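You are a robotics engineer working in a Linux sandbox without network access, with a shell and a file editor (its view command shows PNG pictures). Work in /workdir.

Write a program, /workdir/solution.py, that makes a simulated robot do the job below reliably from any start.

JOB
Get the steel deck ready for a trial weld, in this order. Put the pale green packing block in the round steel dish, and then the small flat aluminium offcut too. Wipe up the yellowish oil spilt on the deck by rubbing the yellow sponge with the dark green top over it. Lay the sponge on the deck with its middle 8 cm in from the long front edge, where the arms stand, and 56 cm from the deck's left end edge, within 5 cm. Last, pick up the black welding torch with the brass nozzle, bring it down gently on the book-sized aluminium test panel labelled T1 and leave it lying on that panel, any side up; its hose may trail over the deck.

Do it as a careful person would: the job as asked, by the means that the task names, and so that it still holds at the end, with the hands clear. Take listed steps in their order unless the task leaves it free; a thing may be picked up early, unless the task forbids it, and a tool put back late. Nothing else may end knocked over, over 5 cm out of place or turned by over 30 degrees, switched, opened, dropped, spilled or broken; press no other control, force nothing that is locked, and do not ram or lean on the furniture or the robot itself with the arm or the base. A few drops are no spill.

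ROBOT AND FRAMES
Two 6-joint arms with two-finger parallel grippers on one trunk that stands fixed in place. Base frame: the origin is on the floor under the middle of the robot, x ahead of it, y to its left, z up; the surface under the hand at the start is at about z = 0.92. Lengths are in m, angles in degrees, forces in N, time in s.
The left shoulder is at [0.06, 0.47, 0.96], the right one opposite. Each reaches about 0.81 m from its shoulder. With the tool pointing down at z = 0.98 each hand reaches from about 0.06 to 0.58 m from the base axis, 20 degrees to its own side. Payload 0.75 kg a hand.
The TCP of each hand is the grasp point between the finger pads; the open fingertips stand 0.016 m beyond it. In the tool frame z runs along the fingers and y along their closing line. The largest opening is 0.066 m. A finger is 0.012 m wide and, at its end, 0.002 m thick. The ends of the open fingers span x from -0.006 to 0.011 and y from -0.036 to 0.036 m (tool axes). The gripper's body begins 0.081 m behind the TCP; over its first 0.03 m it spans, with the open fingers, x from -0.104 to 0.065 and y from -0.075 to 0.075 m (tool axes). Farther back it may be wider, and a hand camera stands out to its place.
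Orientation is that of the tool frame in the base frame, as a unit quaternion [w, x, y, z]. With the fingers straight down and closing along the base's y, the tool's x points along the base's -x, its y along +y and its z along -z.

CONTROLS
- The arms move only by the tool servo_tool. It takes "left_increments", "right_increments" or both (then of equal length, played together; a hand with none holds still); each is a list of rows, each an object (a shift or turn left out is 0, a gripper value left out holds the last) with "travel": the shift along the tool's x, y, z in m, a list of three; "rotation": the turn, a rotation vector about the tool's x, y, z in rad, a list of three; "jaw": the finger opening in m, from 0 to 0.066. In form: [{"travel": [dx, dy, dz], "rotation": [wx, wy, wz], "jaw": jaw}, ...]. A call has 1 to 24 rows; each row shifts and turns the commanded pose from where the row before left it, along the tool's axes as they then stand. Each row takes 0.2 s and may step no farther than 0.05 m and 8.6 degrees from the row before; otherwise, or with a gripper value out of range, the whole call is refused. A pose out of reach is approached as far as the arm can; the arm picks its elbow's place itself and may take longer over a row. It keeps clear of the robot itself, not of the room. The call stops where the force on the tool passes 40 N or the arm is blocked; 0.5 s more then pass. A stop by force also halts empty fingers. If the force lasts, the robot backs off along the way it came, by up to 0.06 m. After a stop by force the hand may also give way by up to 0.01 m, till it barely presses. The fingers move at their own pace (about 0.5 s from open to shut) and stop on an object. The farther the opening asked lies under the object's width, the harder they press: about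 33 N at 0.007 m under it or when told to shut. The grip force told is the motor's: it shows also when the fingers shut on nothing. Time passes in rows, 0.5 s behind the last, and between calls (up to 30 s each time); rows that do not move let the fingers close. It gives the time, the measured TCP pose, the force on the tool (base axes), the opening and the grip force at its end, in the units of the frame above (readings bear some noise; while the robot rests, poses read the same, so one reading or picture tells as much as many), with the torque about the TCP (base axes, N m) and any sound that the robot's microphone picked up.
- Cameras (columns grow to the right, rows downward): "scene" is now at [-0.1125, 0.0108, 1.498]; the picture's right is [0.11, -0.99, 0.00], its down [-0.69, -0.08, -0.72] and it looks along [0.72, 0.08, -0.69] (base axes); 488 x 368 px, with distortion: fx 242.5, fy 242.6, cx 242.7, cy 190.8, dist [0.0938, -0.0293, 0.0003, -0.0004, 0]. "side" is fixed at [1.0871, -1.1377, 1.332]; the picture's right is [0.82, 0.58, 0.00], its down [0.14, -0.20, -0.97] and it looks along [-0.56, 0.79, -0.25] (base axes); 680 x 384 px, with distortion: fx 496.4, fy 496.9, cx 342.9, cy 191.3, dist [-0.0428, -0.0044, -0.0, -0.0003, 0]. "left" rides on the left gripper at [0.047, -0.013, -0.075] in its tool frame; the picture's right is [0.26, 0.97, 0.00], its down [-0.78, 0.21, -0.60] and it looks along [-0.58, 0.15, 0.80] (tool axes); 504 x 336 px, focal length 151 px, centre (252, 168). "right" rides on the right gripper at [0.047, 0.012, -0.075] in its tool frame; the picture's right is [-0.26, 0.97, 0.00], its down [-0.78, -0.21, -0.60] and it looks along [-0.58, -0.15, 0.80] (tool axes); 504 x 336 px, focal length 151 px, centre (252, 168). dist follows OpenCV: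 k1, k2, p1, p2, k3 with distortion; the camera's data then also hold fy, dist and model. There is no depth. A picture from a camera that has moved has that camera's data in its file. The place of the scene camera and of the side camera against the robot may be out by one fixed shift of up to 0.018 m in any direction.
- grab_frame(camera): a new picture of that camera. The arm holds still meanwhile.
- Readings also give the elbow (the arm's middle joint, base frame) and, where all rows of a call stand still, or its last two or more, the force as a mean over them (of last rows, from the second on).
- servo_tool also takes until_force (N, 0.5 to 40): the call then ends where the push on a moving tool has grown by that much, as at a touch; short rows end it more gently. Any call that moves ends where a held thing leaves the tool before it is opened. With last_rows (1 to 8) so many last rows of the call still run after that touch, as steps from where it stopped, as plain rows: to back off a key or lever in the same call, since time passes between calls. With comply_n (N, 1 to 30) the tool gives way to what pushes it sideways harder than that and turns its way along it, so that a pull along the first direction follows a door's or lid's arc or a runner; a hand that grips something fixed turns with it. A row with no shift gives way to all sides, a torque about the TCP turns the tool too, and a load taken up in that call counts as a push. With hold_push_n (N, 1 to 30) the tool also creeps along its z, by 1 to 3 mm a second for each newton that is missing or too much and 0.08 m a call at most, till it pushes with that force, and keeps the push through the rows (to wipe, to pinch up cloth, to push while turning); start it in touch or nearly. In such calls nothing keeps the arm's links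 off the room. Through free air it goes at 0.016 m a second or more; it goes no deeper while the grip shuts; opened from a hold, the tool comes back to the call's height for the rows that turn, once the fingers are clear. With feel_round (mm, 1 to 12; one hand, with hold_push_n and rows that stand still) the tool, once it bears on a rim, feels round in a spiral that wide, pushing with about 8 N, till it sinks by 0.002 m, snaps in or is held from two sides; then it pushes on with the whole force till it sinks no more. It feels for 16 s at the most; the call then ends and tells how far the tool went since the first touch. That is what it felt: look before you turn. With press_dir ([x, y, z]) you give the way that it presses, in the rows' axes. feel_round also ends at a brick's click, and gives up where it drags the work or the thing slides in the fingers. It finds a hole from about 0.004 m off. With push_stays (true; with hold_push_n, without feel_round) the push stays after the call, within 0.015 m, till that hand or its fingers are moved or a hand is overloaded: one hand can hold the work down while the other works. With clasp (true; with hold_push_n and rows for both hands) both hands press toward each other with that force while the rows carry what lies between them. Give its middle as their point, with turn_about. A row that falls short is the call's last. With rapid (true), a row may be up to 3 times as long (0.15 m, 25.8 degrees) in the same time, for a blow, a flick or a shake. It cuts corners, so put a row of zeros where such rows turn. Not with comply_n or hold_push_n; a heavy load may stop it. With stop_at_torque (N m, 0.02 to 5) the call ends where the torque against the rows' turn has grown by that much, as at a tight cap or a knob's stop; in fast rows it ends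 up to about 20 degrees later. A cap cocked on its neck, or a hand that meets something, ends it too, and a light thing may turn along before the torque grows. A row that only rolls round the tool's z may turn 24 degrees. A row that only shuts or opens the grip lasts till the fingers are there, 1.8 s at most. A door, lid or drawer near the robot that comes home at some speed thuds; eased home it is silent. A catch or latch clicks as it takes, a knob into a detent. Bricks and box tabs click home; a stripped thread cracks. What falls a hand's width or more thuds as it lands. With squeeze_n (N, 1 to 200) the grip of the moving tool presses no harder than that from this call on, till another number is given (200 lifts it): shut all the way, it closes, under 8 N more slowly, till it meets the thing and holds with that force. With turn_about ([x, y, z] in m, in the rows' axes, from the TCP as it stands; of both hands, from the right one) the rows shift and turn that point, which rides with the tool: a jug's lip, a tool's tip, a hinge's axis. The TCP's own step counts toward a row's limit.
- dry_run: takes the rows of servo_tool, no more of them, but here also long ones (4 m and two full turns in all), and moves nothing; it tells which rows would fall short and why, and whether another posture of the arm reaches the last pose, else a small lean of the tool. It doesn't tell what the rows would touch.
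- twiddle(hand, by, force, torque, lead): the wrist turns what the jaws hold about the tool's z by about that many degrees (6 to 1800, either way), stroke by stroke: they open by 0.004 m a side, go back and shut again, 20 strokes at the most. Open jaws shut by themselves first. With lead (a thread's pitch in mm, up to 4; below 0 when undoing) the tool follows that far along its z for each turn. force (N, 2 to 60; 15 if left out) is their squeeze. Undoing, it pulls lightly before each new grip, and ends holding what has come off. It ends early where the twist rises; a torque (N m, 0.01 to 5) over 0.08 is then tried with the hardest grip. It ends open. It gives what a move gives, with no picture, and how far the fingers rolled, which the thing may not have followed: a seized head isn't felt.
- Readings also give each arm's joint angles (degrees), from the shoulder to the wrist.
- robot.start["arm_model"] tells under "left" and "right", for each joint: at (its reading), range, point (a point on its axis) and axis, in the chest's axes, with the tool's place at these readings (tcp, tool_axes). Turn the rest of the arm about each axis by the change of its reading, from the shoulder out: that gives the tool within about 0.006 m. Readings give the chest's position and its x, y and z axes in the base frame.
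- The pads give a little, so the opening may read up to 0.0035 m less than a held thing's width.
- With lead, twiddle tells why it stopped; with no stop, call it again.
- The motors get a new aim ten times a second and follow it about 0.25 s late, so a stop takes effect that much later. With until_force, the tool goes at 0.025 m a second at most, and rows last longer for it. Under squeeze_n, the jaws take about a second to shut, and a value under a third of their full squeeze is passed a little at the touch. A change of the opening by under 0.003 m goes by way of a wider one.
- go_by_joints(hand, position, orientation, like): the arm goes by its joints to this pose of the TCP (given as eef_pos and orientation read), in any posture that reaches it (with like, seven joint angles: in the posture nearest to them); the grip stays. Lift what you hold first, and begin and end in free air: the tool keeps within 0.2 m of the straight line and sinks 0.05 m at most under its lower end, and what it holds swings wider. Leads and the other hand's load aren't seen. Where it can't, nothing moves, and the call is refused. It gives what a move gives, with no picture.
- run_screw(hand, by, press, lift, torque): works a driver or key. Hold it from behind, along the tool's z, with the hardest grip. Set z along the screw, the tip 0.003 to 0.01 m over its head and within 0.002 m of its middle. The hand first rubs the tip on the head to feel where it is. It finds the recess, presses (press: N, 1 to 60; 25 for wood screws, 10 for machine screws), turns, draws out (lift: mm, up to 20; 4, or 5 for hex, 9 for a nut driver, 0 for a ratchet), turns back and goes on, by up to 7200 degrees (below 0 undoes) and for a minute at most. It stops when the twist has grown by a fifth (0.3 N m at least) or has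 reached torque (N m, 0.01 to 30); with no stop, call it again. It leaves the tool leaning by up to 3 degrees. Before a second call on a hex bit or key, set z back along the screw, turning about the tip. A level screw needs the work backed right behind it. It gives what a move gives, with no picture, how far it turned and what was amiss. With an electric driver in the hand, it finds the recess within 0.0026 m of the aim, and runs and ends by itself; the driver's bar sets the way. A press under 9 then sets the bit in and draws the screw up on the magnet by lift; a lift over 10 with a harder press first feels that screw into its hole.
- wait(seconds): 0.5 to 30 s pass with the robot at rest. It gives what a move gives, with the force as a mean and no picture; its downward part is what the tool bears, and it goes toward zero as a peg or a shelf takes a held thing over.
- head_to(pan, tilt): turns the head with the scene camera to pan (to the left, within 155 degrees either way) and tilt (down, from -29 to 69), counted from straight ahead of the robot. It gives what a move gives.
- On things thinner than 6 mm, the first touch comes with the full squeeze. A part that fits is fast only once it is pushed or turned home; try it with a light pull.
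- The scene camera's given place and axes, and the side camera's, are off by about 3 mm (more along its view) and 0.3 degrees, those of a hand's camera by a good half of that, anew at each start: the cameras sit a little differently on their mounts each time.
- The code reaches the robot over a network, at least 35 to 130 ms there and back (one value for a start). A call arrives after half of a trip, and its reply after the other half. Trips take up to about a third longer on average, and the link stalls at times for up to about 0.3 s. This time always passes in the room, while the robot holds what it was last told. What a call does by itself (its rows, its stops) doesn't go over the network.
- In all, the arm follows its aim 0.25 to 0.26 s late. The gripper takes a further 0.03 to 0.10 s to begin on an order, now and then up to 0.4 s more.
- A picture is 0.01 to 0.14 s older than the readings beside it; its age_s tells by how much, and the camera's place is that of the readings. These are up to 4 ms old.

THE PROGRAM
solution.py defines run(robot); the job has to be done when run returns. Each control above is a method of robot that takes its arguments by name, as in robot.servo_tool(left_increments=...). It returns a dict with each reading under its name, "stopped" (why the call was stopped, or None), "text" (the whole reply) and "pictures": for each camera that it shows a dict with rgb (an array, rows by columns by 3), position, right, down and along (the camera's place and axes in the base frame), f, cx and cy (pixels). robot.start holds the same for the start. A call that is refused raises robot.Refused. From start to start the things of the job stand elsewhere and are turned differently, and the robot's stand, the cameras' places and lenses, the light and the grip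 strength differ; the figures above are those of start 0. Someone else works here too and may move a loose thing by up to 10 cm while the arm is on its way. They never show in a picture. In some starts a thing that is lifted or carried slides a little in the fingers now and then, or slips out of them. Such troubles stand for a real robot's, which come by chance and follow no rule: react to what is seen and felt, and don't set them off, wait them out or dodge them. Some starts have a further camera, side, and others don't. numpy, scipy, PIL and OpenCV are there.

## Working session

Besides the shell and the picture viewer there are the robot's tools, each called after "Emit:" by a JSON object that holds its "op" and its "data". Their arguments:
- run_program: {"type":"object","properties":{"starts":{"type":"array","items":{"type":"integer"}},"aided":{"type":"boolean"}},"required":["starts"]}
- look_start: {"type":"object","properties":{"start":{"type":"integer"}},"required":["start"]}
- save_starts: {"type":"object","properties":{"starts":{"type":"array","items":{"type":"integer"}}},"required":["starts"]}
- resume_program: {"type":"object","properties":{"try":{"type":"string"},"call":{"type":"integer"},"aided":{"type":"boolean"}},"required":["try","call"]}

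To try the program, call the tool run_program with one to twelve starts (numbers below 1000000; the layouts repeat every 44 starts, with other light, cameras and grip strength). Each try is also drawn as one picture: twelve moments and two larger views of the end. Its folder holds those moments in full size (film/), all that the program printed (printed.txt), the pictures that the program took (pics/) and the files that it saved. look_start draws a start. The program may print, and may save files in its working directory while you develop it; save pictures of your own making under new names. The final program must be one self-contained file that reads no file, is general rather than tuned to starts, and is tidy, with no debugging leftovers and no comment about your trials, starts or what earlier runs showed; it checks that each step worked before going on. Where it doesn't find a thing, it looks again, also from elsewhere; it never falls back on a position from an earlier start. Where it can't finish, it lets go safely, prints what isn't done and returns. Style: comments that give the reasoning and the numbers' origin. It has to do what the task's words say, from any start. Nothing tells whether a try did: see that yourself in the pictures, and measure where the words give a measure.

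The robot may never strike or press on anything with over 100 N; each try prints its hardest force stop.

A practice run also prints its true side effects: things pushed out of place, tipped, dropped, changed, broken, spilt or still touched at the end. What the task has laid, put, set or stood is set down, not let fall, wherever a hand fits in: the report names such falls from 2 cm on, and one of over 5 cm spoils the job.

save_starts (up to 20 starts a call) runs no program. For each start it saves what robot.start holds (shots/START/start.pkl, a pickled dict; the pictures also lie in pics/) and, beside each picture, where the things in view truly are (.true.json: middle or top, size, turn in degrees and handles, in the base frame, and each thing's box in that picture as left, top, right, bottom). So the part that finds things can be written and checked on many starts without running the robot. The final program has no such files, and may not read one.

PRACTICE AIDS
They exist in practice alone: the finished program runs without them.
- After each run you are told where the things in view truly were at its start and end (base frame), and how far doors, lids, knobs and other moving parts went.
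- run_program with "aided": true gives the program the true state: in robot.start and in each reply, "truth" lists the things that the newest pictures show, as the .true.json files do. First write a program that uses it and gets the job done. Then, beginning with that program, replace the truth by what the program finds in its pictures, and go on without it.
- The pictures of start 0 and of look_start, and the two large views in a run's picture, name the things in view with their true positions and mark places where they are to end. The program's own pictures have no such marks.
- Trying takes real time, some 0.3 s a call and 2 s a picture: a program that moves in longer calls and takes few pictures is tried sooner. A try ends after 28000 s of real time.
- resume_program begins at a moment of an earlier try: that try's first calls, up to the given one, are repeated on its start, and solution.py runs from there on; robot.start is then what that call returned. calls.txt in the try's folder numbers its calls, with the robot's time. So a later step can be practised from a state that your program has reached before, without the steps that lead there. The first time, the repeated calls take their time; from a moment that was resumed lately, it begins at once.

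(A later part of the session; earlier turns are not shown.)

```bash
cd /workdir; cat src/p8*
```

```text
# ---------------------------------------------------------------- knowing where things are, and moving them

RELAY_COST = 4.0                # setting a thing down to take it anew, in units of Grip.strain
HEAD_POSES = ((0, 48), (25, 45), (-25, 45), (0, 60), (0, 33))       # pan and tilt; the first shows the whole deck
# The least score that counts as a find, midway between those of true and of chance matches.
ENOUGH = {"panel": 0.44, "dish": 0.42, "block": 0.55, "offcut": 0.72, "sponge": 0.72, "torch": 0.28, "nozzle": 0.35}


class Cell:
    """The robot and what it knows of the deck."""

    def __init__(self, robot):
        self.robot = robot
        self.arms = {side: Arm(robot, side) for side in SIDES}
        self.known = {}             # name: pose
        self.head_corner = None     # the deck's front left corner, where the head camera saw it
        self.oil = None             # points of the spill, where the head camera saw them
        self.finished = set()       # the things that were last set down at their goal, and the oil once gone
        self.held_size = None       # of the thing last grasped, as it lay
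        self.failed_grips = []      # since the last one that held
        self.overview = None        # the head camera's last picture with the arms parked
        self.by_head = {}           # where that camera, uncorrected, saw things that haven't been handled since
        self.head_errors = []       # from there to where a hand saw them

    def things(self, *without):
        return [pose for name, pose in self.known.items() if name not in without]

    def level_at(self, points):
        """The height of what a thing lies on at these points."""
        z = np.full(np.shape(points)[:-1], DECK_Z)
        if "panel" in self.known:
            z[self.known["panel"].inside(points) > 0] = PANEL_Z
        if "dish" in self.known:
            z[np.linalg.norm((points - self.known["dish"].point)[..., :2], axis=-1) < DISH_RIM_RADIUS] = DISH_FLOOR_Z
        return z[()]

    def ground(self, points):
        """The same, but with the floor where they are off the deck's front edge."""
        return self.level_at(points) * (self.corner.local(points)[..., 0] > 0.01)

    def find(self, view, name, near=(0.5, 0.0), reach=0.75):
        """A thing's pose in a view, or None; and what the view tells of the hand's error."""
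        if name in ("panel", "dish"):
            score, pose = find_panel(view, self.corner) if name == "panel" else find_dish(view, near, reach)
            return (pose if score > ENOUGH[name] else None), None
        finder = {"block": find_block, "offcut": partial(find_offcut, ground=self.ground), "sponge": find_sponge,
                  "torch": find_torch, "nozzle": partial(find_nozzle, torch=self.known.get("torch"))}[name]
        # A find in mid air is doubted. But the long torch may stand out from the panel's edge,
        # and from as near as a hand looks, the size of its parts tells their height.
        doubt = 0.03 if name in ("torch", "nozzle") and view.tcp is not None else 0.15
        best = (ENOUGH[name], None, None)
        by_dish = "dish" in self.known and gap(near, self.known["dish"].point) < reach + DISH_FLOOR_RADIUS
        for z in (DECK_Z, PANEL_Z) + ((DISH_FLOOR_Z,) if by_dish and name in ("block", "offcut") else ()):
            score, pose, *error = finder(view, z, near, reach)
            if pose is not None and (z == DISH_FLOOR_Z) == (self.level_at(pose.point) == DISH_FLOOR_Z):
                score -= doubt * (z != self.level_at(pose.point))
                if score > best[0]:
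                    best = (score, pose, error[0] if error else None)
        return best[1:]

    def head_view(self):
        view = View(self.robot.grab_frame(camera="scene")["pictures"]["scene"])
        view.eye += self.head_error
        for arm in self.arms.values():
            arm.hide_in(view)
        return view.balance()

    @property
    def head_error(self):
        return np.median(self.head_errors or [np.zeros(3)], axis=0)

    @property
    def corner(self):
        return Pose(self.head_corner.point + self.head_error, self.head_corner.yaw)

    def find_deck(self):
        """Looks for the deck's corner, which may lie outside the picture until the head is turned."""
        for pan, tilt in HEAD_POSES:
            self.robot.head_to(pan=pan, tilt=tilt)
            corner = find_corner(self.head_view())
            if corner is not None:
                self.head_corner = Pose(corner.point - self.head_error, corner.yaw)
                return
        raise Setback("can't see the deck's edges")

    def survey(self, *needed):
        """Parks the arms and looks over the deck, from other head poses too while something needed is missing."""
        for arm in self.arms.values():
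            arm.park()
        if self.head_corner is None:
            self.find_deck()
        self.by_head = {}
        for pan, tilt in HEAD_POSES:
            self.robot.head_to(pan=pan, tilt=tilt)
            view = self.head_view()
            if (pan, tilt) == HEAD_POSES[0]:
                self.overview = view
            for name in ("panel", "dish", "block", "sponge", "torch", "nozzle"):
                if name not in self.by_head and (name != "nozzle" or "torch" in self.by_head):
                    pose, _ = self.find(view, name)
                    if pose is not None:
                        self.known[name], self.by_head[name] = pose, pose.point - self.head_error
            if self.oil is None:
                # A spill is some 45 cm2; small patches of its colour are the fringes of other things.
                spills = [spots for spots in oil_spots(view, (0.5, 0.0), (0.25, 0.6), 0.06) if len(spots) > 100]
                self.oil = spills[0] - self.head_error if spills else None
            if self.oil is not None:
                self.by_head["oil"] = self.oil
            missing = [name for name in needed if name not in self.by_head]
            if not missing:
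                if (pan, tilt) != HEAD_POSES[0]:
                    self.robot.head_to(pan=HEAD_POSES[0][0], tilt=HEAD_POSES[0][1])
                return
        raise Setback("can't see the " + " or the ".join(missing))

    def glance(self, name):
        """Looks for a thing with the head, past the arms as they stand; returns its pose, or None."""
        pose, _ = self.find(self.head_view(), name)
        if pose is not None:
            self.known[name] = pose
        return pose

    def sight(self, arm, name, near=None, view=None, reach=0.13):
        """Looks from the hand for a thing that may have been moved by 0.1 m; returns its pose, or None."""
        near = self.known[name].point if near is None else near
        pose, error = self.find(view or arm.look(), name, near, reach)
        if pose is None:
            return None
        self.known[name] = pose
        if name == "sponge":                    # its outline is large and crisp enough to tell the lean
            arm.error += error
        # The head camera is off by up to 18 mm and the hand by 10; more means that the thing was moved.
        seen = self.by_head.pop(name, None)
        if seen is not None and gap(seen, pose.point) < 0.035:
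            self.head_errors.append(at_height(pose.point - seen, 0.0))
        return pose

    def sight_again(self, arm, name):
        # Seen end on, the offcut may vanish in the glare. The last look then stands, and the grip tells the rest.
        if self.sight(arm, name) is None and name != "offcut":
            raise Setback(f"the {name} isn't where it was")
        return self.known[name]

    def use(self, side):
        self.arms[SIDES[side == SIDES[0]]].park()
        return self.arms[side]

    def take(self, name, onward=None, drawback=None):
        """Grasps a thing. onward(grip) tells what the next move would then cost; for drawback, see relay_places.

        Returns the grip, and the cost above which the thing had better be set down and taken anew.
        """
        for _ in range(4):
            size, things = self.known[name].size, self.things(name)
            relays = self.relay_places(name, size, self.known[name].point, onward, drawback) if onward else []
            best = (np.inf, None, None, None)
            for strain, grip, pose in grips_for(name, self.known[name], things):
                # Leant another way, the hand also sees the thing from elsewhere.
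                strain += sum(0.5 * (failed.side == grip.side and abs(failed.pitch - grip.pitch) < 0.2)
                              for failed in self.failed_grips)
                if strain < best[0]:
                    by_relay = RELAY_COST + easiest(grip.squared(), size, relays, things)[0]
                    cost = strain + (min(onward(grip), by_relay) if onward else 0.0)
                    best = min(best, (cost, grip, pose, by_relay), key=lambda way: way[0])
            _, grip, planned, by_relay = best
            if grip is None:
                raise Setback(f"the {name} is out of reach")
            self.failed_grips.append(grip)
            arm, axes = self.use(grip.side), grip.axes(planned.yaw)
            arm.travel(grip.point(planned, grip.hold.jaw) - 0.075 * axes[:, 2], axes, JAW_OPEN)
            pose = self.sight_again(arm, name)
            if pose.size == BLOCK_STANDING:
                raise Setback("the block stands on its end")
            as_planned = gap(pose.point, planned.point) < 0.03 and abs(wrap(pose.yaw - planned.yaw, np.pi)) < 0.2
            if as_planned and (pose.size != BLOCK_OVERTURNED or size == BLOCK_OVERTURNED):
                self.grasp(arm, grip, pose.toward(planned.yaw))
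                self.failed_grips = []
                return grip, by_relay
            self.failed_grips.pop()
        raise Setback(f"the {name} doesn't stay in one place")

    def sight_closer(self, arm, name, yaw):
        """Another look at a thing that the hand is about to take; returns its pose, facing as near this yaw as it can."""
        before = self.known[name]
        seen = self.sight_again(arm, name)
        if gap(seen.point, before.point) > 0.02 or seen.size[:2] != before.size[:2]:
            raise Setback(f"the {name} has moved")
        return seen.toward(yaw)

    def close_in(self, arm, grip, pose):
        """Comes down round a thing that the hand has in sight, aiming anew on the way; returns where it lies."""
        point, axes = grip.point(pose, grip.hold.jaw), grip.axes(pose.yaw)
        arm.go(point - 0.05 * axes[:, 2], axes, stride=0.015)
        arm.settle(point - 0.05 * axes[:, 2], 0.0015, slack=0.01)
        pose = self.sight_closer(arm, grip.name, pose.yaw)
        point, axes = grip.point(pose, grip.hold.jaw), grip.axes(pose.yaw)
        above = point + (0.012 + min(pose.size[2], 0.016)) * UP
        arm.go(above, axes, grip.hold.jaw, 0.01)
        arm.settle(above, slack=0.005)
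        arm.lower(point[2], 7.0)
        return pose

    def straddle(self, arm, grip, sponge):
        """Does the same for the sponge, which is as wide as the fingers open.

        A finger that came down on its edge would roll it over. So the hand is rolled, and its lower finger
        goes down well beside the sponge and pushes it along. The other one then just clears the far edge.
        """
        def ease(way):
            """An arm that draws in sags, so it should reach out as the roll is undone."""
            point, axes = grip.point(sponge, JAW_OPEN), grip.leant(0.0, way * roll).axes(sponge.yaw)
            return stretch(arm.side, point, axes) + (wrist_bend(arm.side, point, axes) < 0.2)

        def plan():
            """The level and the rolled hand's axes, and the TCP of each with that finger at the sponge's side."""
            axes, rolled = grip.axes(sponge.yaw), grip.leant(0.0, way * roll).axes(sponge.yaw)
            tip = np.array([0.0, -way * JAW_OPEN / 2, TIP_BEYOND_TCP])
            beside = grip.point(sponge, JAW_OPEN) + axes @ tip
            beside += axes[:, 2] * (sponge.point[2] + sponge.size[2] - 0.004 - beside[2]) / axes[2, 2]
            return axes, rolled, beside - axes @ tip, beside - rolled @ tip

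        def come_in(*steps):
            """Through places given by how far that finger is short of the sponge's side, and drawn back."""
            for short, back in steps:
                arm.step_to(touching - short * way * axes[:, 1] - back * axes[:, 2], rolled)

        roll = np.radians(15)           # puts the tips 17 mm apart in height, and the sponge's top midway
        way = min((1, -1), key=ease)
        axes, rolled, level, touching = plan()
        # A joint that turns back makes the hand rise or sink by 10 mm or more, so it comes in on one slant.
        arm.go(touching - 0.04 * way * axes[:, 1] - 0.06 * axes[:, 2], rolled, stride=0.015)
        come_in((0.032, 0.045), (0.024, 0.03))
        sponge = self.sight_closer(arm, "sponge", sponge.yaw)
        axes, rolled, level, touching = plan()
        come_in((0.016, 0.014), (0.01, 0.002), (0.005, 0.0), (0.0, 0.0), (-0.003, 0.0))
        # Were the hand to draw back even by a millimetre, the second finger would catch. So it keeps on pushing.
        across = way * axes[:, 1]
        arm.step_to(level + 0.01 * across, axes)
        arm.step_to(level + 0.012 * across + 0.005 * axes[:, 2], axes)
        # Open fingers read 0.2 N at most, unless the sponge is rolling between them.
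        if arm.grip_force > 0.45:
            raise Setback("a finger has caught the sponge's edge")
        sponge = Pose(sponge.point + across * ((arm.point - level) @ across), sponge.yaw, sponge.size)
        arm.settle(grip.point(sponge, JAW_OPEN))
        return sponge

    def grasp(self, arm, grip, pose):
        name, hold = grip.name, grip.hold
        pose = (self.straddle if pose.size == SPONGE_SIZE else self.close_in)(arm, grip, pose)
        if arm.point[2] > grip.point(pose, hold.jaw)[2] + 0.011:
            raise Setback(f"the fingers didn't get down round the {name}")
        arm.shut(hold.shut_to * pose.size[1], hold.squeeze, pose)
        self.held_size = self.known.pop(name).size
        self.by_head.pop(name, None)
        # Foam that is askew pushes back with half the force. Hard things may read 3.5 mm under their width.
        if arm.grip_force < 4.5 if hold.shut_to else not -0.005 < arm.jaw - pose.size[1] < 0.003:
            raise Setback(f"the fingers have a poor hold of the {name}")

    def drag_free(self, name):
        """Presses on a thing that has fallen where the fingers don't get round it, and slides it to where they do."""
        thing, things = self.known[name], self.things(name)
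        # The fingertips may stand any way round, and a little off its middle.
        spots = thing.place(lattice((-0.012, 0, 0.012), (-0.008, 0, 0.008), thing.size[2:]))
        ways = [(strain + 100 * gap(spot, thing.point), grip, top) for spot in spots for yaw in np.arange(4) * np.pi / 4
                for strain, grip, top in grips_for("top", Pose(spot, yaw), things)]
        if not ways:
            raise Setback(f"the {name} is out of reach")
        _, grip, top = min(ways, key=lambda way: way[0])
        offset = at_height(top.point - thing.point, 0.0)
        arm, axes = self.use(grip.side), grip.axes(top.yaw)
        arm.travel(grip.point(top, 0.0) - 0.06 * axes[:, 2], axes, JAW_OPEN)
        thing = self.sight_again(arm, name)
        best = (np.inf, None)
        for shift in [way * heading(yaw) for way in (0.015, 0.03, 0.05, 0.08) for yaw in np.arange(12) * np.pi / 6]:
            moved = Pose(thing.point + shift, thing.yaw, thing.size)
            moved.point[2] = self.ground(moved.point)
            under = moved.place(footprint(thing.size, 0.008))
            # It is to end no higher than it lies, and flat on one level.
            if DECK_Z <= moved.point[2] <= thing.point[2] and (self.ground(under) == moved.point[2]).all():
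                strains = [strain for strain, _, _ in grips_for(name, moved, things)] + [np.inf]
                best = min(best, (strains[0] + 20 * np.linalg.norm(shift), shift), key=lambda way: way[0])
        if best[1] is None:
            raise Setback(f"the {name} is hemmed in")
        point = grip.point(Pose(thing.point + offset + thing.size[2] * UP, top.yaw), 0.0)
        arm.go(point + 0.025 * UP, axes, 0.0, 0.01)
        arm.settle(point + 0.025 * UP, 0.003, slack=0.005)
        arm.lower(point[2])
        goal = arm.point + best[1]
        arm.shift(-0.004 * UP)                  # some 8 N, and the tips grip it better than the steel does
        arm.shift(best[1], 0.006)
        arm.settle(goal, 0.004, slack=0.03)
        arm.rise(arm.point[2] + 0.03, 0.01)
        self.known[name] = Pose(at_height(thing.point + best[1], self.level_at(thing.point + best[1])), thing.yaw, thing.size)

    def ceiling(self, start, end):
        """The height of the tallest thing that a load would pass over on this straight way."""
        return heights(self.things(), np.linspace(start, end, 30)[:, None] + footprint((0.12, 0.12))).max()

    def carry(self, grip, pose, clearance=0.025):
        """Takes the held thing to above a pose. It goes low and gently, in case it slips."""
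        arm = self.arms[grip.side]
        point, axes = grip.point(pose, arm.jaw), grip.axes(pose.yaw)
        z = max(self.ceiling(arm.point, point), pose.point[2]) + point[2] - pose.point[2] + clearance
        arm.rise(z, 0.01)
        arm.go(drawn_in(arm.side, at_height(point, z + 0.012), axes), axes, stride=0.015)      # 12 mm for the sag
        arm.rise(z - 0.008, 0.01)

    def set_down(self, grip, pose):
        """Lowers the held thing from above a pose till it touches, and lets go."""
        arm = self.arms[grip.side]
        point, axes = grip.point(pose, arm.jaw), grip.axes(pose.yaw)
        ground = heights(self.things(), pose.place(footprint(pose.size, 0.02))).max()
        above = at_height(point, min(max(ground - pose.point[2], 0.0) + point[2] + 0.018, arm.point[2]))
        arm.go(above, axes, stride=0.01)
        arm.settle(above, 0.003, slack=0.008)
        arm.lower(point[2])
        if arm.point[2] > point[2] + 0.018:
            raise Setback(f"the {grip.name} met something on its way down")
        self.known[grip.name] = Pose(pose.point + at_height(arm.point - point, 0.0), pose.yaw, pose.size)
        arm.release(min(pose.size[1] + 0.008, JAW_OPEN))

    def relay_places(self, name, size, near, onward, drawback):
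        """Places on bare deck from which a hand can take a thing for what is next, with what that would cost.

        onward(grip) is the cost of that next move, and drawback(spots) counts against some places.
        """
        things, view, (least, most) = self.things(name), self.overview, HOLDS[name].pitches
        options = [Grip(name, side, np.radians(pitch)) for side in SIDES for pitch in np.arange(least, most + 1, 10)]
        costs = np.minimum([onward(option) for option in options], 100.0)
        options = [(cost, option) for cost, option in zip(costs, options) if cost < costs.min() + 6]
        cluttered = ((np.abs(view.green) > 0.06) | (view.light < 0.5)).astype(np.float32)      # tools and hose
        oil = np.zeros((0, 3)) if self.oil is None or "oil" in self.finished else self.oil[::10] + self.head_error
        everywhere = lattice(np.arange(0.24, 0.56, 0.015), np.arange(-0.5, 0.4, 0.015), (DECK_Z,))
        places = []
        for yaw in np.radians(np.arange(0, 180, 15)):
            frame = Pose(np.zeros(3), yaw, size)
            area = everywhere[:, None] + frame.place(footprint(size, 0.015))
            spots = everywhere[(heights(things, area).max(1) == DECK_Z) & (self.corner.local(area)[..., 0].min(1) > 0.015)
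                               & (sample(cluttered, view.project(area)).max(1) < 0.5)]
            # The next hand's fingers open to 20 mm beside it, and both hands may be 10 mm off.
            cost = sum(3.0 * (heights(things, spots[:, None] + frame.place(footprint(size, room))).max(1) > DECK_Z)
                       for room in (0.021, 0.027, 0.033))
            cost += 3 * np.linalg.norm(spots - near, axis=1) + (drawback(spots) if drawback else 0.0)
            cost += 4 * (frame.inside(oil - spots[:, None]) > -0.012).any(1)
            taking = np.full(len(spots), np.inf)
            for next_cost, option in options:
                outward = np.arctan2(*(spots - SHOULDER[option.side])[:, 1::-1].T)
                for way in (yaw, yaw + np.pi):
                    faced = np.abs(wrap(way - outward)) < 1.45
                    taking[faced] = np.minimum(taking[faced], next_cost + option.strain(spots[faced], way, things))
            usable = taking < np.inf
            places += [(spots[usable], way, (cost + taking)[usable]) for way in (yaw, yaw + np.pi) if usable.any()]
        return places

    def stage(self, grip, size, onward, drawback=None):
        """Sets the held thing down where a hand can take it easily for what is next."""
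        places = self.relay_places(grip.name, size, self.arms[grip.side].point, onward, drawback)
        _, pose = easiest(grip, size, places, self.things())
        if pose is None:
            raise Setback(f"no free place to set the {grip.name} down")
        self.carry(grip, pose)
        self.set_down(grip, pose)

    def let_go(self):
        """Whatever a hand still holds is brought down till it rests; then the hands open and rise."""
        for arm in self.arms.values():
            if arm.load is not None:
                arm.load = None
                arm.lower(self.level_at(arm.point) + TIP_BEYOND_TCP + 0.01)
            if not arm.parked:
                arm.release()
```

```bash
cd /workdir; cat src/p6*; cat dev/t72.py
```

```text
# ---------------------------------------------------------------- the arms

def tool_axes(yaw, pitch=0.0, roll=0.0):
    """Fingers down and closing across yaw, then leant forward (pitch) and to the left (roll)."""
    return turn(yaw * UP) @ turn([roll, 0, 0]) @ turn([0, -pitch, 0]) @ np.diag([-1.0, 1.0, -1.0])


def nearer_side(point):
    return min(SIDES, key=lambda side: gap(point, SHOULDER[side]))


def stretch(side, points, axes):
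    """Distance from the shoulder to the wrist with the TCP at these points."""
    return np.linalg.norm(points - WRIST_TO_TCP * axes[:, 2] - SHOULDER[side], axis=-1)


def wrist_bend(side, points, axes):
    """The sine of the angle by which the fingers point below the forearm's line, with the TCP at these points."""
    wrist = points - WRIST_TO_TCP * axes[:, 2] - SHOULDER[side]
    span, level = np.linalg.norm(wrist, axis=-1), np.linalg.norm(wrist[..., :2], axis=-1)
    slope = np.arctan2(wrist[..., 2], level) - np.arccos(np.minimum(span / ARM_LENGTH, 1.0))
    return np.sin(slope) * (wrist[..., :2] @ axes[:2, 2]) / level - np.cos(slope) * axes[2, 2]


def drawn_in(side, point, axes, most=TRAVEL_STRETCH):
    """The point, moved level toward the shoulder until the stretch is no more than this."""
    wrist = point - WRIST_TO_TCP * axes[:, 2] - SHOULDER[side]
    excess = np.hypot(wrist[0], wrist[1]) - np.sqrt(most ** 2 - wrist[2] ** 2)
    return point - max(excess, 0.0) * heading(bearing(wrist))


class Arm:
    """One arm. Poses are where the hand truly is, as far as its error has been seen."""

    def __init__(self, robot, side):
        self.robot, self.side = robot, side
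        self.reading = robot.start
        self.aim, self.aim_axes = self.read_pose()      # what the servo was last told
        self.error = np.zeros(3)                        # lean about x and y, and rise
        self.camera_offsets = []                        # seen along the closing line
        self.load = None                                # corners of what it holds, in tool axes
        self.held_width = 0.0
        self.parked = False

    def read_pose(self):
        w, x, y, z = self.reading[self.side + "_orientation"]
        return np.array(self.reading[self.side + "_eef_pos"]), Rotation.from_quat([x, y, z, w]).as_matrix()

    @property
    def lean(self):
        return turn([self.error[0], self.error[1], 0.0])

    @property
    def point(self):
        return self.read_pose()[0] + self.error[2] * UP

    @property
    def axes(self):
        return self.lean @ self.read_pose()[1]

    @property
    def yaw(self):
        return bearing(np.cross(self.axes[:, 1], UP))

    @property
    def jaw(self):
        return self.reading[self.side + "_gripper_width"]

    @property
    def grip_force(self):
        return self.reading[self.side + "_grasp_force"]

    def rows(self, aim, aim_axes, stride, jaw=None):
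        """Rows for a straight way from the present aim to a new one, which is noted as told."""
        spin = Rotation.from_matrix(self.aim_axes.T @ aim_axes).as_rotvec()
        shift = aim - self.aim
        count = int(max(1, np.ceil(np.linalg.norm(shift) / stride), np.ceil(np.linalg.norm(spin) / 0.14)))
        rows = [{"travel": (shift / count @ self.aim_axes @ turn(spin * i / count)).tolist(),
                 "rotation": (spin / count).tolist()} for i in range(count)]
        if jaw is not None:
            rows[0]["jaw"] = float(np.clip(jaw, 0.0, JAW_OPEN))
        self.aim, self.aim_axes = np.array(aim, float), aim_axes
        return rows

    def play(self, rows, **options):
        """Sends the rows; returns why they were stopped, if they were."""
        self.parked = False
        for first in range(0, len(rows), 24):
            self.reading = self.robot.servo_tool(**{self.side + "_increments": rows[first:first + 24]}, **options)
            stopped = self.reading["stopped"] or ("out of reach" if "out of reach" in self.reading["text"] else None)
            if stopped or "hold_push_n" in options:
                self.aim, self.aim_axes = self.read_pose()      # these leave the servo aiming where the tool is
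            self.check_hold()
            if stopped:
                return stopped
        return None

    def drive(self, aim, aim_axes, stride, jaw=None, **options):
        """Takes the aim straight to a new one, or with None keeps it; returns why the arm was stopped, if it was."""
        for _ in range(5):
            rows = self.rows(self.aim if aim is None else aim, self.aim_axes if aim is None else aim_axes, stride, jaw)
            stopped = self.play(rows, **options)
            # Soft foam that only shifts in the fingers is also reported as gone. The grip says that it isn't.
            if "left the tool" not in (stopped or ""):
                return stopped
            self.reading = self.robot.wait(seconds=1.0)     # till the fingers rest, or the next move is stopped too
        return None

    def move(self, point, axes=None, jaw=None, stride=0.04, **options):
        axes = self.aim_axes if axes is None else self.lean.T @ axes
        return self.drive(np.asarray(point) - self.error[2] * UP, axes, stride, jaw, **options)

    def shift(self, by, stride=0.04):
        return self.drive(self.aim + by, self.aim_axes, stride)

    def set_jaw(self, jaw, **options):
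        return self.drive(None, None, 1.0, jaw, **options)

    def settle(self, point, within=0.002, tries=3, slack=0.0):
        """Friction and sag leave the tool up to 20 mm off its aim; this moves the aim to make up.

        Up to slack, an error in height is left as it is.
        """
        for _ in range(tries):
            off = point - self.point
            off[2] -= np.clip(off[2], -slack, slack)
            if np.linalg.norm(off) < within or self.shift(0.85 * off * min(1.0, 0.02 / np.linalg.norm(off))):
                return

    def step_to(self, point, axes, stride=0.005):
        """A short, slow move that also makes up for what the last one was off."""
        self.drive(self.aim + point - self.point, self.lean.T @ axes, stride)

    def go(self, point, axes=None, jaw=None, stride=0.04):
        """A move through free air. Friction alone may stop one, so it gets a second, slower try."""
        axes = self.lean @ self.aim_axes if axes is None else axes
        if self.move(point, axes, jaw, stride) and self.move(point, axes, jaw, stride / 2):
            raise Setback(f"the {self.side} arm was stopped on its way")

    def rise(self, z, stride=0.02):
        """Up to this height by the readings: on its way up the tool trails its aim, the more so with a load."""
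        most = max(stretch(self.side, self.point, self.axes) - 0.003, TRAVEL_STRETCH)      # as near plumb as it can
        for _ in range(5):
            if self.point[2] > z - 0.004:
                return
            self.shift(drawn_in(self.side, at_height(self.point, z + 0.004), self.axes, most) - self.point, stride)

    def travel(self, point, axes, jaw):
        """Takes the empty hand up, across above everything, and down to this pose."""
        self.rise(TRAVEL_Z - 0.02)
        if gap(point, self.point) > 0.03 or np.trace(axes.T @ self.axes) < 2.9:
            self.go(drawn_in(self.side, at_height(point, max(point[2], TRAVEL_Z)), axes), axes, jaw)
        self.go(point, axes, jaw, 0.02)

    def park(self):
        """Out of the head camera's way and the other arm's."""
        if self.parked:
            return
        self.rise(TRAVEL_Z - 0.02)
        self.error = np.zeros(3)                # it goes with the posture
        point, axes = SHOULDER[self.side] + (0.21, 0.0, 0.19), tool_axes(0.0)
        self.go(point, axes, JAW_OPEN)
        # After a stop, the aim is known only to a degree or so. A move by joints sets it exactly.
        x, y, z, w = Rotation.from_matrix(axes).as_quat()
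        self.reading = self.robot.go_by_joints(hand=self.side, position=point.tolist(), orientation=[w, x, y, z],
                                               like=self.reading[self.side + "_joint angles"])
        self.parked = True

    def lower(self, z, touch=4.5):
        """Comes straight down, in short steps, on what should stop the TCP at about height z.

        On the way down, friction alone reads as 5 to 9 N upward. A touch is so many
        newtons beyond what the last free steps read; a 4 mm step adds up to 9 more.
        """
        free = 11.0
        while self.point[2] > z - 0.02:
            before = self.point[2]
            step = np.clip(before - (z + 0.01), 0.004, 0.012)
            stopped = self.shift(-step * UP)
            push = self.reading[self.side + "_contact_force"][2]
            if stopped or push > free + touch:
                self.shift(0.004 * UP)          # friction keeps it there, but now barely pressing
                return
            if before - self.point[2] > 0.75 * step:
                free = np.clip(push, 6.0, free)

    def shut(self, jaw, squeeze, thing):
        """Closes on a thing, and from now on watches that it stays."""
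        for _ in range(4):
            self.set_jaw(jaw, squeeze_n=squeeze)
            self.set_jaw(jaw)                   # lets a soft grip finish closing
            if self.jaw < thing.size[1] + 0.003:
                break
            self.shift(0.003 * UP)              # the tips drag on the ground, which is enough to stall it
        self.load = (thing.place(box(thing.size)) - self.point) @ self.axes
        self.held_width = self.jaw
        self.check_hold()

    def check_hold(self):
        if self.load is None:
            return
        # Fingers that were told to stop at a width show a loss by their force alone.
        if self.jaw < 0.5 * self.held_width or self.grip_force < 1.5:
            self.load = None
            raise Setback(f"the {self.side} hand lost its grip")

    def open_to(self, jaw):
        for _ in range(3):
            self.set_jaw(jaw, squeeze_n=200)
            if self.jaw > jaw - 0.001:
                return
            # The tips are dragging. A change of under 3 mm would not be made, hence the step back.
            self.drive(self.aim + 0.003 * UP, self.aim_axes, 1.0, min(self.jaw, jaw - 0.005))

    def release(self, jaw=JAW_OPEN):
        """Opens to this width, rises clear of what it held, and draws back along the fingers."""
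        self.load, z = None, self.point[2]
        if jaw < JAW_OPEN:
            self.set_jaw(jaw - 0.005, squeeze_n=200)        # a first little way lets a hard thing settle
        for _ in range(5):
            self.open_to(jaw)
            self.rise(z + 0.04, 0.01)
            if jaw < JAW_OPEN:
                break
            # The sponge is light and as wide as the opening, so it may cling. A pinch tells, and squares it up.
            self.set_jaw(0.04)
            if self.grip_force < 2.5:
                break
            # Opened 10 mm above the deck, it isn't wedged askew between the deck and the pads.
            for _ in range(12):
                if self.point[2] < z + 0.012 or self.shift(-0.006 * UP):
                    break
        self.drive(self.aim - 0.03 * self.axes[:, 2], self.aim_axes, 0.015, jaw)

    def hide_in(self, view):
        """Marks where this arm may stand in the head camera's picture."""
        cube = lattice((-1, 1), (-1, 1), (-1, 1))
        joints = (SHOULDER[self.side], np.array(self.reading[self.side + "_elbow"]),
                  self.point - WRIST_TO_TCP * self.axes[:, 2])
        for near, far in zip(joints, joints[1:]):
            view.hide(np.vstack([near + 0.035 * cube, far + 0.035 * cube]), 1)
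        hand = np.vstack([cube * (0.075, 0.08, 0.06) - (0.02, 0, 0.14), cube * (0.01, 0.04, 0) + (0, 0, 0.016)])
        for bulk in [hand] + ([] if self.load is None else [self.load]):
            view.hide(bulk @ self.axes.T + self.point, 3)

    def check_camera(self, view):
        """The camera sits a little off on its mount; the open fingers' inner edges show how far."""
        point, axes = self.read_pose()
        x, y = np.meshgrid(np.linspace(-0.002, 0.004, 7), np.arange(0.028, 0.041, 0.0001))
        edges = []
        for sign in (1, -1):
            across = np.stack([x, sign * y, np.full_like(x, TIP_BEYOND_TCP)], -1) @ axes.T + point
            light = sample(view.rgb.mean(2), view.project(across)).mean(1) + 1
            fall = np.log(light[:-12] / light[12:])
            if fall.max() < 0.5:
                return                  # something dark lies behind the fingertip
            edges.append(sign * np.average(y[6:-6, 0], weights=np.maximum(fall - fall.max() / 2, 0)))
        if abs(edges[0] - edges[1] - JAW_OPEN) < 0.005:
            self.camera_offsets.append(np.mean(edges))

    def look(self):
        view = View(self.robot.grab_frame(camera=self.side)["pictures"][self.side])
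        if self.jaw > JAW_OPEN - 0.0005:
            self.check_camera(view)
        view.tcp, axes = self.read_pose()
        view.eye -= axes[:, 1] * np.median(self.camera_offsets or [0.0])
        view.eye, view.axes = view.nudged(self.error)
        view.tcp = self.point
        for bulk in finger_bulks(self.jaw) + ([] if self.load is None else [self.load]):
            view.hide(bulk @ self.axes.T + self.point, 4)
        view.hidden[300:] = True        # the gripper's own body may show along the lower border
        return view.balance()


import sys,glob,cv2,json,numpy as np,time
import importlib.util
sp=importlib.util.spec_from_file_location('S','/workdir/dev/final_v5.py');S=importlib.util.module_from_spec(sp);sp.loader.exec_module(S)
MOUNT={'left':(np.array([0.047,-0.013,-0.075]),np.array([[0.26,0.97,0],[-0.78,0.21,-0.6],[-0.58,0.15,0.8]])),
       'right':(np.array([0.047,0.012,-0.075]),np.array([[-0.26,0.97,0],[-0.78,-0.21,-0.6],[-0.58,-0.15,0.8]]))}
L="2200:79 2205:108 2209:75 2213:70 2220:37 2224:36 2231:75 2236:36 2239:111 2243:35 2421:76 2424:34 2428:74 2432:107 2442:78 2447:35 2452:37 2457:96 2462:74 2423:38 2426:78 2430:77 2435:108 2437:37 2439:36 2443:75 2448:79 2450:36 2453:77 2455:114 2464:96 2469:77 2474:76 2477:106 2484:42 2490:75 2493:107 2493:109 2500:38 2502:72 2504:34"
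for a in L.split():
    s,k=a.split(':');f=[x for x in glob.glob(f'/workdir/runs/0*_start{s}/pics/{int(k):03d}_*.png') if x.split('/')[3][:3] in('038','040','041','044')][0]
    side='left' if 'left' in f else 'right'
    j=json.load(open(f[:-3]+'json'));j['rgb']=cv2.imread(f)[...,::-1]
    v=S.View(j);m,A=MOUNT[side]
    R=v.axes.T@np.linalg.inv(A.T);u,_,w=np.linalg.svd(R);R=u@w
    tcp=v.eye-R@m;v.tcp=tcp
    for b in S.finger_bulks(0.039): v.hide(b@R.T+tcp,4)
    v.hidden[300:]=True;v.balance();t=time.time()
    ps=[p for n,p,_ in S.coloured_patches(v) if n=='block']
    sc=[S.best_fit(v,[([(p,shape)],size) for p in ps],tcp[2]-drop,tcp,0.05)[0] for (shape,size),drop in(((S.BLOCK_SHAPE,S.BLOCK_SIZE),0.02),(S.tipped_block(0.3),0.036))]
    print(a,np.round(sc,2),'%.2f'%(sc[1]-sc[0]),'DIP' if s in('2220','2423','2430','2484','2493') else '','%.1fs'%(time.time()-t))
```

```bash
cd /workdir; cat src/p2*; cat src/p0*; cat dev/build.sh
```

```text
# ---------------------------------------------------------------- the block and the sponge

# How far a hand's lean (about x and y) and height may be from what is believed.
HAND_DOUBT = np.array([0.045, 0.045, 0.004])

BLOCK_SHAPE = np.vstack([oblong(*BLOCK_SIZE[:2]), oblong(BLOCK_SIZE[0], 0.028, BLOCK_SIZE[2])])     # its sides lean inward
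FOAM_HEIGHT = 0.025             # the rest of the sponge is its green layer
SPONGE_ON_SIDE = (SPONGE_SIZE[0], SPONGE_SIZE[2], 0.066)        # it bears 3 mm outside what shows of its sides
BLOCK_LEANING = (0.06, BLOCK_SIZE[1], 0.04)                     # with one end on the panel or the dish's rim
BLOCK_STANDING = BLOCK_SIZE[::-1]                               # on one end, with its top facing ahead
BLOCK_OVERTURNED = (*BLOCK_SIZE[:2], 0.017)                     # upside down; the odd millimetre only marks it so
# How far a fall may leave it tipped on each level: by the panel's edge, by the rim from outside or inside, or on end.
BLOCK_TILTS = {DECK_Z: (0.35, 0.7, np.pi / 2), PANEL_Z: (np.pi / 2,), DISH_FLOOR_Z: (0.5, np.pi / 2)}


def tipped_block(tilt):
    """The block's shape and size with its front end dipped by this angle."""
    points = (BLOCK_SHAPE - BLOCK_SIZE[2] / 2 * UP) @ turn([0, tilt, 0]).T
    return points - points[:, 2].min() * UP, BLOCK_LEANING if tilt < 1 else BLOCK_STANDING


def sponge_slice(bottom, top, quarters):
    """A layer of the sponge once it is rolled by so many quarter turns. At -1 the green faces its left."""
    points = np.vstack([oblong(*SPONGE_SIZE[:2], z - SPONGE_SIZE[2] / 2, 0.007) for z in (bottom, top)])
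    return points @ turn([quarters * np.pi / 2, 0, 0]).T + (SPONGE_ON_SIDE if quarters % 2 else SPONGE_SIZE)[2] / 2 * UP


def coloured_patches(view):
    """What may be the block or the sponge: (name, its green patch, the yellow foam that borders on that).

    Against the deck, the block is about half as much yellower as it is greener,
    the sponge's top 0.8 times as much, and the torch's teal rings hardly at all.
    At a grazing angle the sponge's top pales to the block's tint; its foam still tells.
    """
    least = 8 if view.tcp is None else 40
    shade = np.maximum(view.value, 0.3)             # divided by this, colours are alike in light and shade
    greenness = view.green / shade * ~view.hidden
    yellow = (view.yellow / shade > 0.28) & (greenness < 0.065) & (view.green > -0.6 * view.yellow) & ~view.hidden
    foams, blank = blobs(yellow, least // 2), np.zeros_like(yellow)
    for patch in blobs(greenness > 0.065, least):
        strong = patch & (view.green >= np.median(view.green[patch]))
        tint = np.median(view.yellow[strong]) / np.median(view.green[strong])
        depth, near = np.median(greenness[strong]), grow(patch, 2)
        foam = np.any([blank] + [foam for foam in foams if (foam & near).any()], axis=0)
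        # A little under half the colour's strength marks the outline however soft the picture is.
        for core in blobs(patch & (greenness > 0.4 * np.median(greenness[patch])), least)[:1]:
            if 0.2 < tint < 0.66 and 0.08 < depth < 0.27 and foam.sum() < 0.25 * patch.sum():
                # A lamp's glare may wash out its top, and leave only its sides in colour.
                yield "block", core | filled_hull(core.shape, np.argwhere(core)[:, ::-1]) & grow(view.glare, 1), blank
            elif 0.2 < tint and (foam.any() or 0.55 < tint < 1.3 and depth > 0.16):
                yield "sponge", core, foam
    for foam in foams:
        if foam.sum() > 8 * least:
            yield "sponge", blank, foam


def outline_of(view, patch):
    """Pixels round a patch, without those where the robot or the picture's frame cuts it."""
    fine = cv2.resize(blur(patch.astype(np.float32), 0.7), None, fx=3, fy=3) > 0.5
    contours, _ = cv2.findContours(fine.astype(np.uint8), cv2.RETR_EXTERNAL, cv2.CHAIN_APPROX_NONE)
    if not contours:
        return np.zeros((0, 2))
    pixels = (max(contours, key=len)[::3, 0] + 0.5) / 3 - 0.5
    cut = grow(view.hidden, 2)
    cut[:2] = cut[-2:] = cut[:, :2] = cut[:, -2:] = True
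    index = np.rint(pixels).astype(int)
    return pixels[~cut[index[:, 1], index[:, 0]]]


def hull_distance(corners, pixels):
    """How far each pixel lies outside (positive) the convex outline of the corners."""
    hull = corners[cv2.convexHull(corners.astype(np.float32), returnPoints=False)[:, 0]]
    sides = np.roll(hull, -1, 0) - hull
    normals = sides[:, ::-1] * (1, -1) / (np.linalg.norm(sides, axis=1, keepdims=True) + 1e-9)
    return (pixels @ normals.T - (hull * normals).sum(1)).max(1)


def overlap(view, corners, patch):
    """The share that a patch and the convex outline of these pixels have in common."""
    drawn = filled_hull(patch.shape, corners) & ~view.hidden
    return (drawn & patch).sum() / (drawn | patch).sum()


def fit_shape(view, parts, size, z):
    """Fits a thing that stands at height z. Its parts are pairs of a patch and the convex shape that makes it.

    Seen from a hand, the known size and the perspective also tell how the hand
    truly leans and how high it is. Returns a score (the overlap of shapes and
    patches, less a toll on an unlikely error), the pose and that error of the hand.
    """
    patches, shapes = zip(*parts)
    outlines = [outline_of(view, patch) for patch in patches]
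    if min(map(len, outlines)) < 8:
        return 0.0, None, None
    middle = view.on_level(np.argwhere(patches[0]).mean(0)[::-1], z + shapes[0][:, 2].mean())
    # Neighbouring outline pixels err together, so they count as about 40 findings.
    weight = min(1.0, np.sqrt(40 / sum(map(len, outlines)))) / 0.6
    free = 3 if view.tcp is None else 6

    def corners(q):
        return [view.project(Pose((q[0], q[1], z), q[2]).place(shape), q[3:] if len(q) > 3 else None) for shape in shapes]

    def misfit(q):
        off = np.hstack(list(map(hull_distance, corners(q), outlines)))
        return np.r_[weight * off / (1 + (off / 1.5) ** 2) ** 0.25, q[3:] / HAND_DOUBT[:len(q) - 3]]

    scale = np.r_[0.002, 0.002, 0.05, HAND_DOUBT / 3]
    lopsided = size in (SPONGE_ON_SIDE, BLOCK_LEANING, BLOCK_STANDING)
    fits = [least_squares(misfit, (middle[0], middle[1], yaw), x_scale=scale[:3], max_nfev=15)
            for yaw in np.arange(8 if lopsided else 4) * np.pi / 4]
    # A hand's lean can make the wrong way round look best at first, so the runner-up is followed too.
    fits = [least_squares(misfit, np.r_[fit.x, np.zeros(free - 3)], x_scale=scale[:free], max_nfev=30)
            for fit in sorted(fits, key=lambda fit: fit.cost)[:1 if view.tcp is None else 3]]
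    q = min(fits, key=lambda fit: fit.cost).x
    error = np.r_[q[3:], np.zeros(6 - free)]
    score = np.mean([overlap(view, drawn, patch) for drawn, patch in zip(corners(q), patches)])
    return score - 0.01 * ((error / HAND_DOUBT) ** 2).sum(), Pose((q[0], q[1], z), q[2], size), error


def best_fit(view, options, z, near, reach):
    """The best of some (parts, size) options that lie within reach of a point: (score, pose, hand error)."""
    best = (0.0, None, None)
    for parts, size in options:
        if best[0] < 0.93 and gap(view.on_level(np.argwhere(parts[0][0]).mean(0)[::-1], z + size[2] / 2), near) < reach:
            best = max(best, fit_shape(view, parts, size, z), key=lambda fit: fit[0])
    return best


def find_block(view, z, near, reach):
    patches = [patch for name, patch, _ in coloured_patches(view) if name == "block"]
    parts = [(patch, BLOCK_SHAPE) for patch in patches]
    if z == DISH_FLOOR_Z:
        # The dish may mirror the block's colour, but far more dimly than its lit faces, or its top alone, show it.
        cores = [blobs(patch & (view.green > 0.5 * np.percentile(view.green[patch], 95)), 1)[0] for patch in patches]
        parts += [(core, shape) for core in cores for shape in (BLOCK_SHAPE, BLOCK_SHAPE[4:])]
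        patches += cores
    best = best_fit(view, [([part], BLOCK_SIZE) for part in parts], z, near, reach)
    if best[0] < 0.88 and view.tcp is not None and z != DISH_FLOOR_Z:
        # Only a near and clean outline tells which way its sides lean.
        shape = BLOCK_SHAPE * (1, 1, -1) + BLOCK_SIZE[2] * UP
        fit = best_fit(view, [([(patch, shape)], BLOCK_OVERTURNED) for patch in patches], z, near, reach)
        if fit[0] > max(0.9, best[0] + 0.05):
            return fit
    if best[0] < 0.8:
        options = [([(patch, shape)], size) for patch in patches for shape, size in map(tipped_block, BLOCK_TILTS[z])]
        score, *fit = best_fit(view, options, z, near, reach)
        best = max(best, (score - 0.12, *fit), key=lambda fit: fit[0])      # it is rare, so it must fit clearly better
    return best


def find_sponge(view, z, near, reach):
    """Fits its whole outline, and that of the layer that faces the camera.

    After a fall it may lie any way up, and being soft it may even stay balanced on a long edge.
    """
    options = []
    for name, green, foam in coloured_patches(view):
        if name != "sponge":
            continue
        whole = ~grow(~grow(green | foam, 2), 2)
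        layers = {"green": (green, FOAM_HEIGHT, SPONGE_SIZE[2]), "foam": (foam, 0.0, FOAM_HEIGHT)}
        for quarters, layer in ((0, "green"), (-1, "green"), (-1, "foam"), (2, "foam"), (-0.74, "green"), (-1.26, "foam")):
            patch, bottom, top = layers[layer]
            parts = [(whole, sponge_slice(0.0, SPONGE_SIZE[2], quarters)), (patch, sponge_slice(bottom, top, quarters))]
            options.append((parts, SPONGE_ON_SIDE if quarters % 2 else SPONGE_SIZE))
    return best_fit(view, options, z, near, reach)


"""Gets the steel deck ready for a trial weld.

The head camera surveys the deck and says roughly where things are. The arm's
readings are some millimetres and degrees off, so every grasp is then aimed
with that hand's own camera, and every height is found by touch. Each step is
checked by eye or by the grip and is tried again from a new look if it failed.

Lengths are in m, forces in N, angles in rad unless a name says degrees.
"""
from collections import Counter, namedtuple
from functools import partial

import cv2
import numpy as np
from scipy.optimize import least_squares
from scipy.spatial.transform import Rotation

DECK_Z = 0.92
UP = np.array([0.0, 0.0, 1.0])
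SIDES = ("left", "right")

# The robot, from its description and its arm model.
SHOULDER = {"left": np.array([0.06, 0.47, 0.96]), "right": np.array([0.06, -0.47, 0.96])}
WRIST_TO_TCP = 0.2
ARM_LENGTH = 0.606          # upper arm and forearm, about half of it each
# Near that stretch, friction reads as a force that stops the arm, so it works well short of it where it can.
EASY_STRETCH, TRAVEL_STRETCH, FULL_STRETCH = 0.515, 0.55, 0.572
JAW_OPEN = 0.066
TRAVEL_Z = DECK_Z + 0.13    # an empty hand at any lean clears all that lies within its reach
TIP_BEYOND_TCP = 0.016

# The things' measured sizes: length, width, height.
PANEL_SIZE = (0.26, 0.15, 0.022)
BLOCK_SIZE = (0.072, 0.040, 0.016)
OFFCUT_SIZE = (0.060, 0.024, 0.006)
SPONGE_SIZE = (0.090, 0.060, 0.032)
PANEL_Z = DECK_Z + PANEL_SIZE[2]
DISH_RIM_RADIUS, DISH_RIM_Z = 0.073, DECK_Z + 0.042
DISH_FLOOR_RADIUS, DISH_FLOOR_Z = 0.065, DECK_Z + 0.014


class Setback(Exception):
    """A step went wrong in a way that a new look and another try may mend."""


# ---------------------------------------------------------------- geometry

def turn(vector):
    """Rotation matrix of a rotation vector."""
    return cv2.Rodrigues(np.asarray(vector, float))[0]


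def heading(yaw):
    """Level unit vector at this yaw."""
    return np.array([np.cos(yaw), np.sin(yaw), 0.0])


def bearing(vector):
    return float(np.arctan2(vector[1], vector[0]))


def wrap(angle, period=2 * np.pi):
    return (angle + period / 2) % period - period / 2


def gap(a, b):
    """Level distance between two points."""
    return float(np.hypot(a[0] - b[0], a[1] - b[1]))


def at_height(point, z):
    return np.array([point[0], point[1], z])


def oblong(length, width, z=0.0, radius=0.0):
    """Outline of a level rectangle about the origin, with rounded corners if asked."""
    points = []
    for quarter, (sx, sy) in enumerate(((1, 1), (-1, 1), (-1, -1), (1, -1))):
        corner = np.array([sx * (length / 2 - radius), sy * (width / 2 - radius), z])
        steps = np.linspace(0, 1, 4) if radius else [0.0]
        points += [corner + radius * heading((quarter + s) * np.pi / 2) for s in steps]
    return np.array(points)


def box(size):
    """Corners of a box that stands on the origin."""
    return np.vstack([oblong(*size[:2]), oblong(*size)])


def lattice(xs, ys, zs=(0.0,)):
    return np.array([(x, y, z) for x in xs for y in ys for z in zs], float)


class Pose:
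    """Where a thing lies: the middle of its foot, the yaw of its long axis, and its size as it lies."""

    def __init__(self, point, yaw=0.0, size=None):
        self.point = np.array(point, float)
        self.yaw = float(yaw)
        self.size = size

    def place(self, local):
        return np.asarray(local) @ turn(self.yaw * UP).T + self.point

    def local(self, points):
        return (np.asarray(points) - self.point) @ turn(self.yaw * UP)

    def toward(self, yaw):
        """The same pose of a thing whose ends are alike, with the one of its two yaws that is nearer to this."""
        return Pose(self.point, yaw + wrap(self.yaw - yaw, np.pi), self.size)

    def inside(self, points):
        """How far inside its outline points lie, seen from above; negative outside."""
        return (np.array(self.size[:2]) / 2 - np.abs(self.local(points)[..., :2])).min(-1)


#!/bin/bash
cd /workdir
if [ "$1" = final ]; then cat src/p*.py > solution.py
elif [ -n "$1" ]; then cat src/p*.py dev/$1 dev/spy.py > solution.py
else cat src/p*.py dev/spy.py > solution.py; fi
python3 -m py_compile solution.py; wc -l solution.py; date
```

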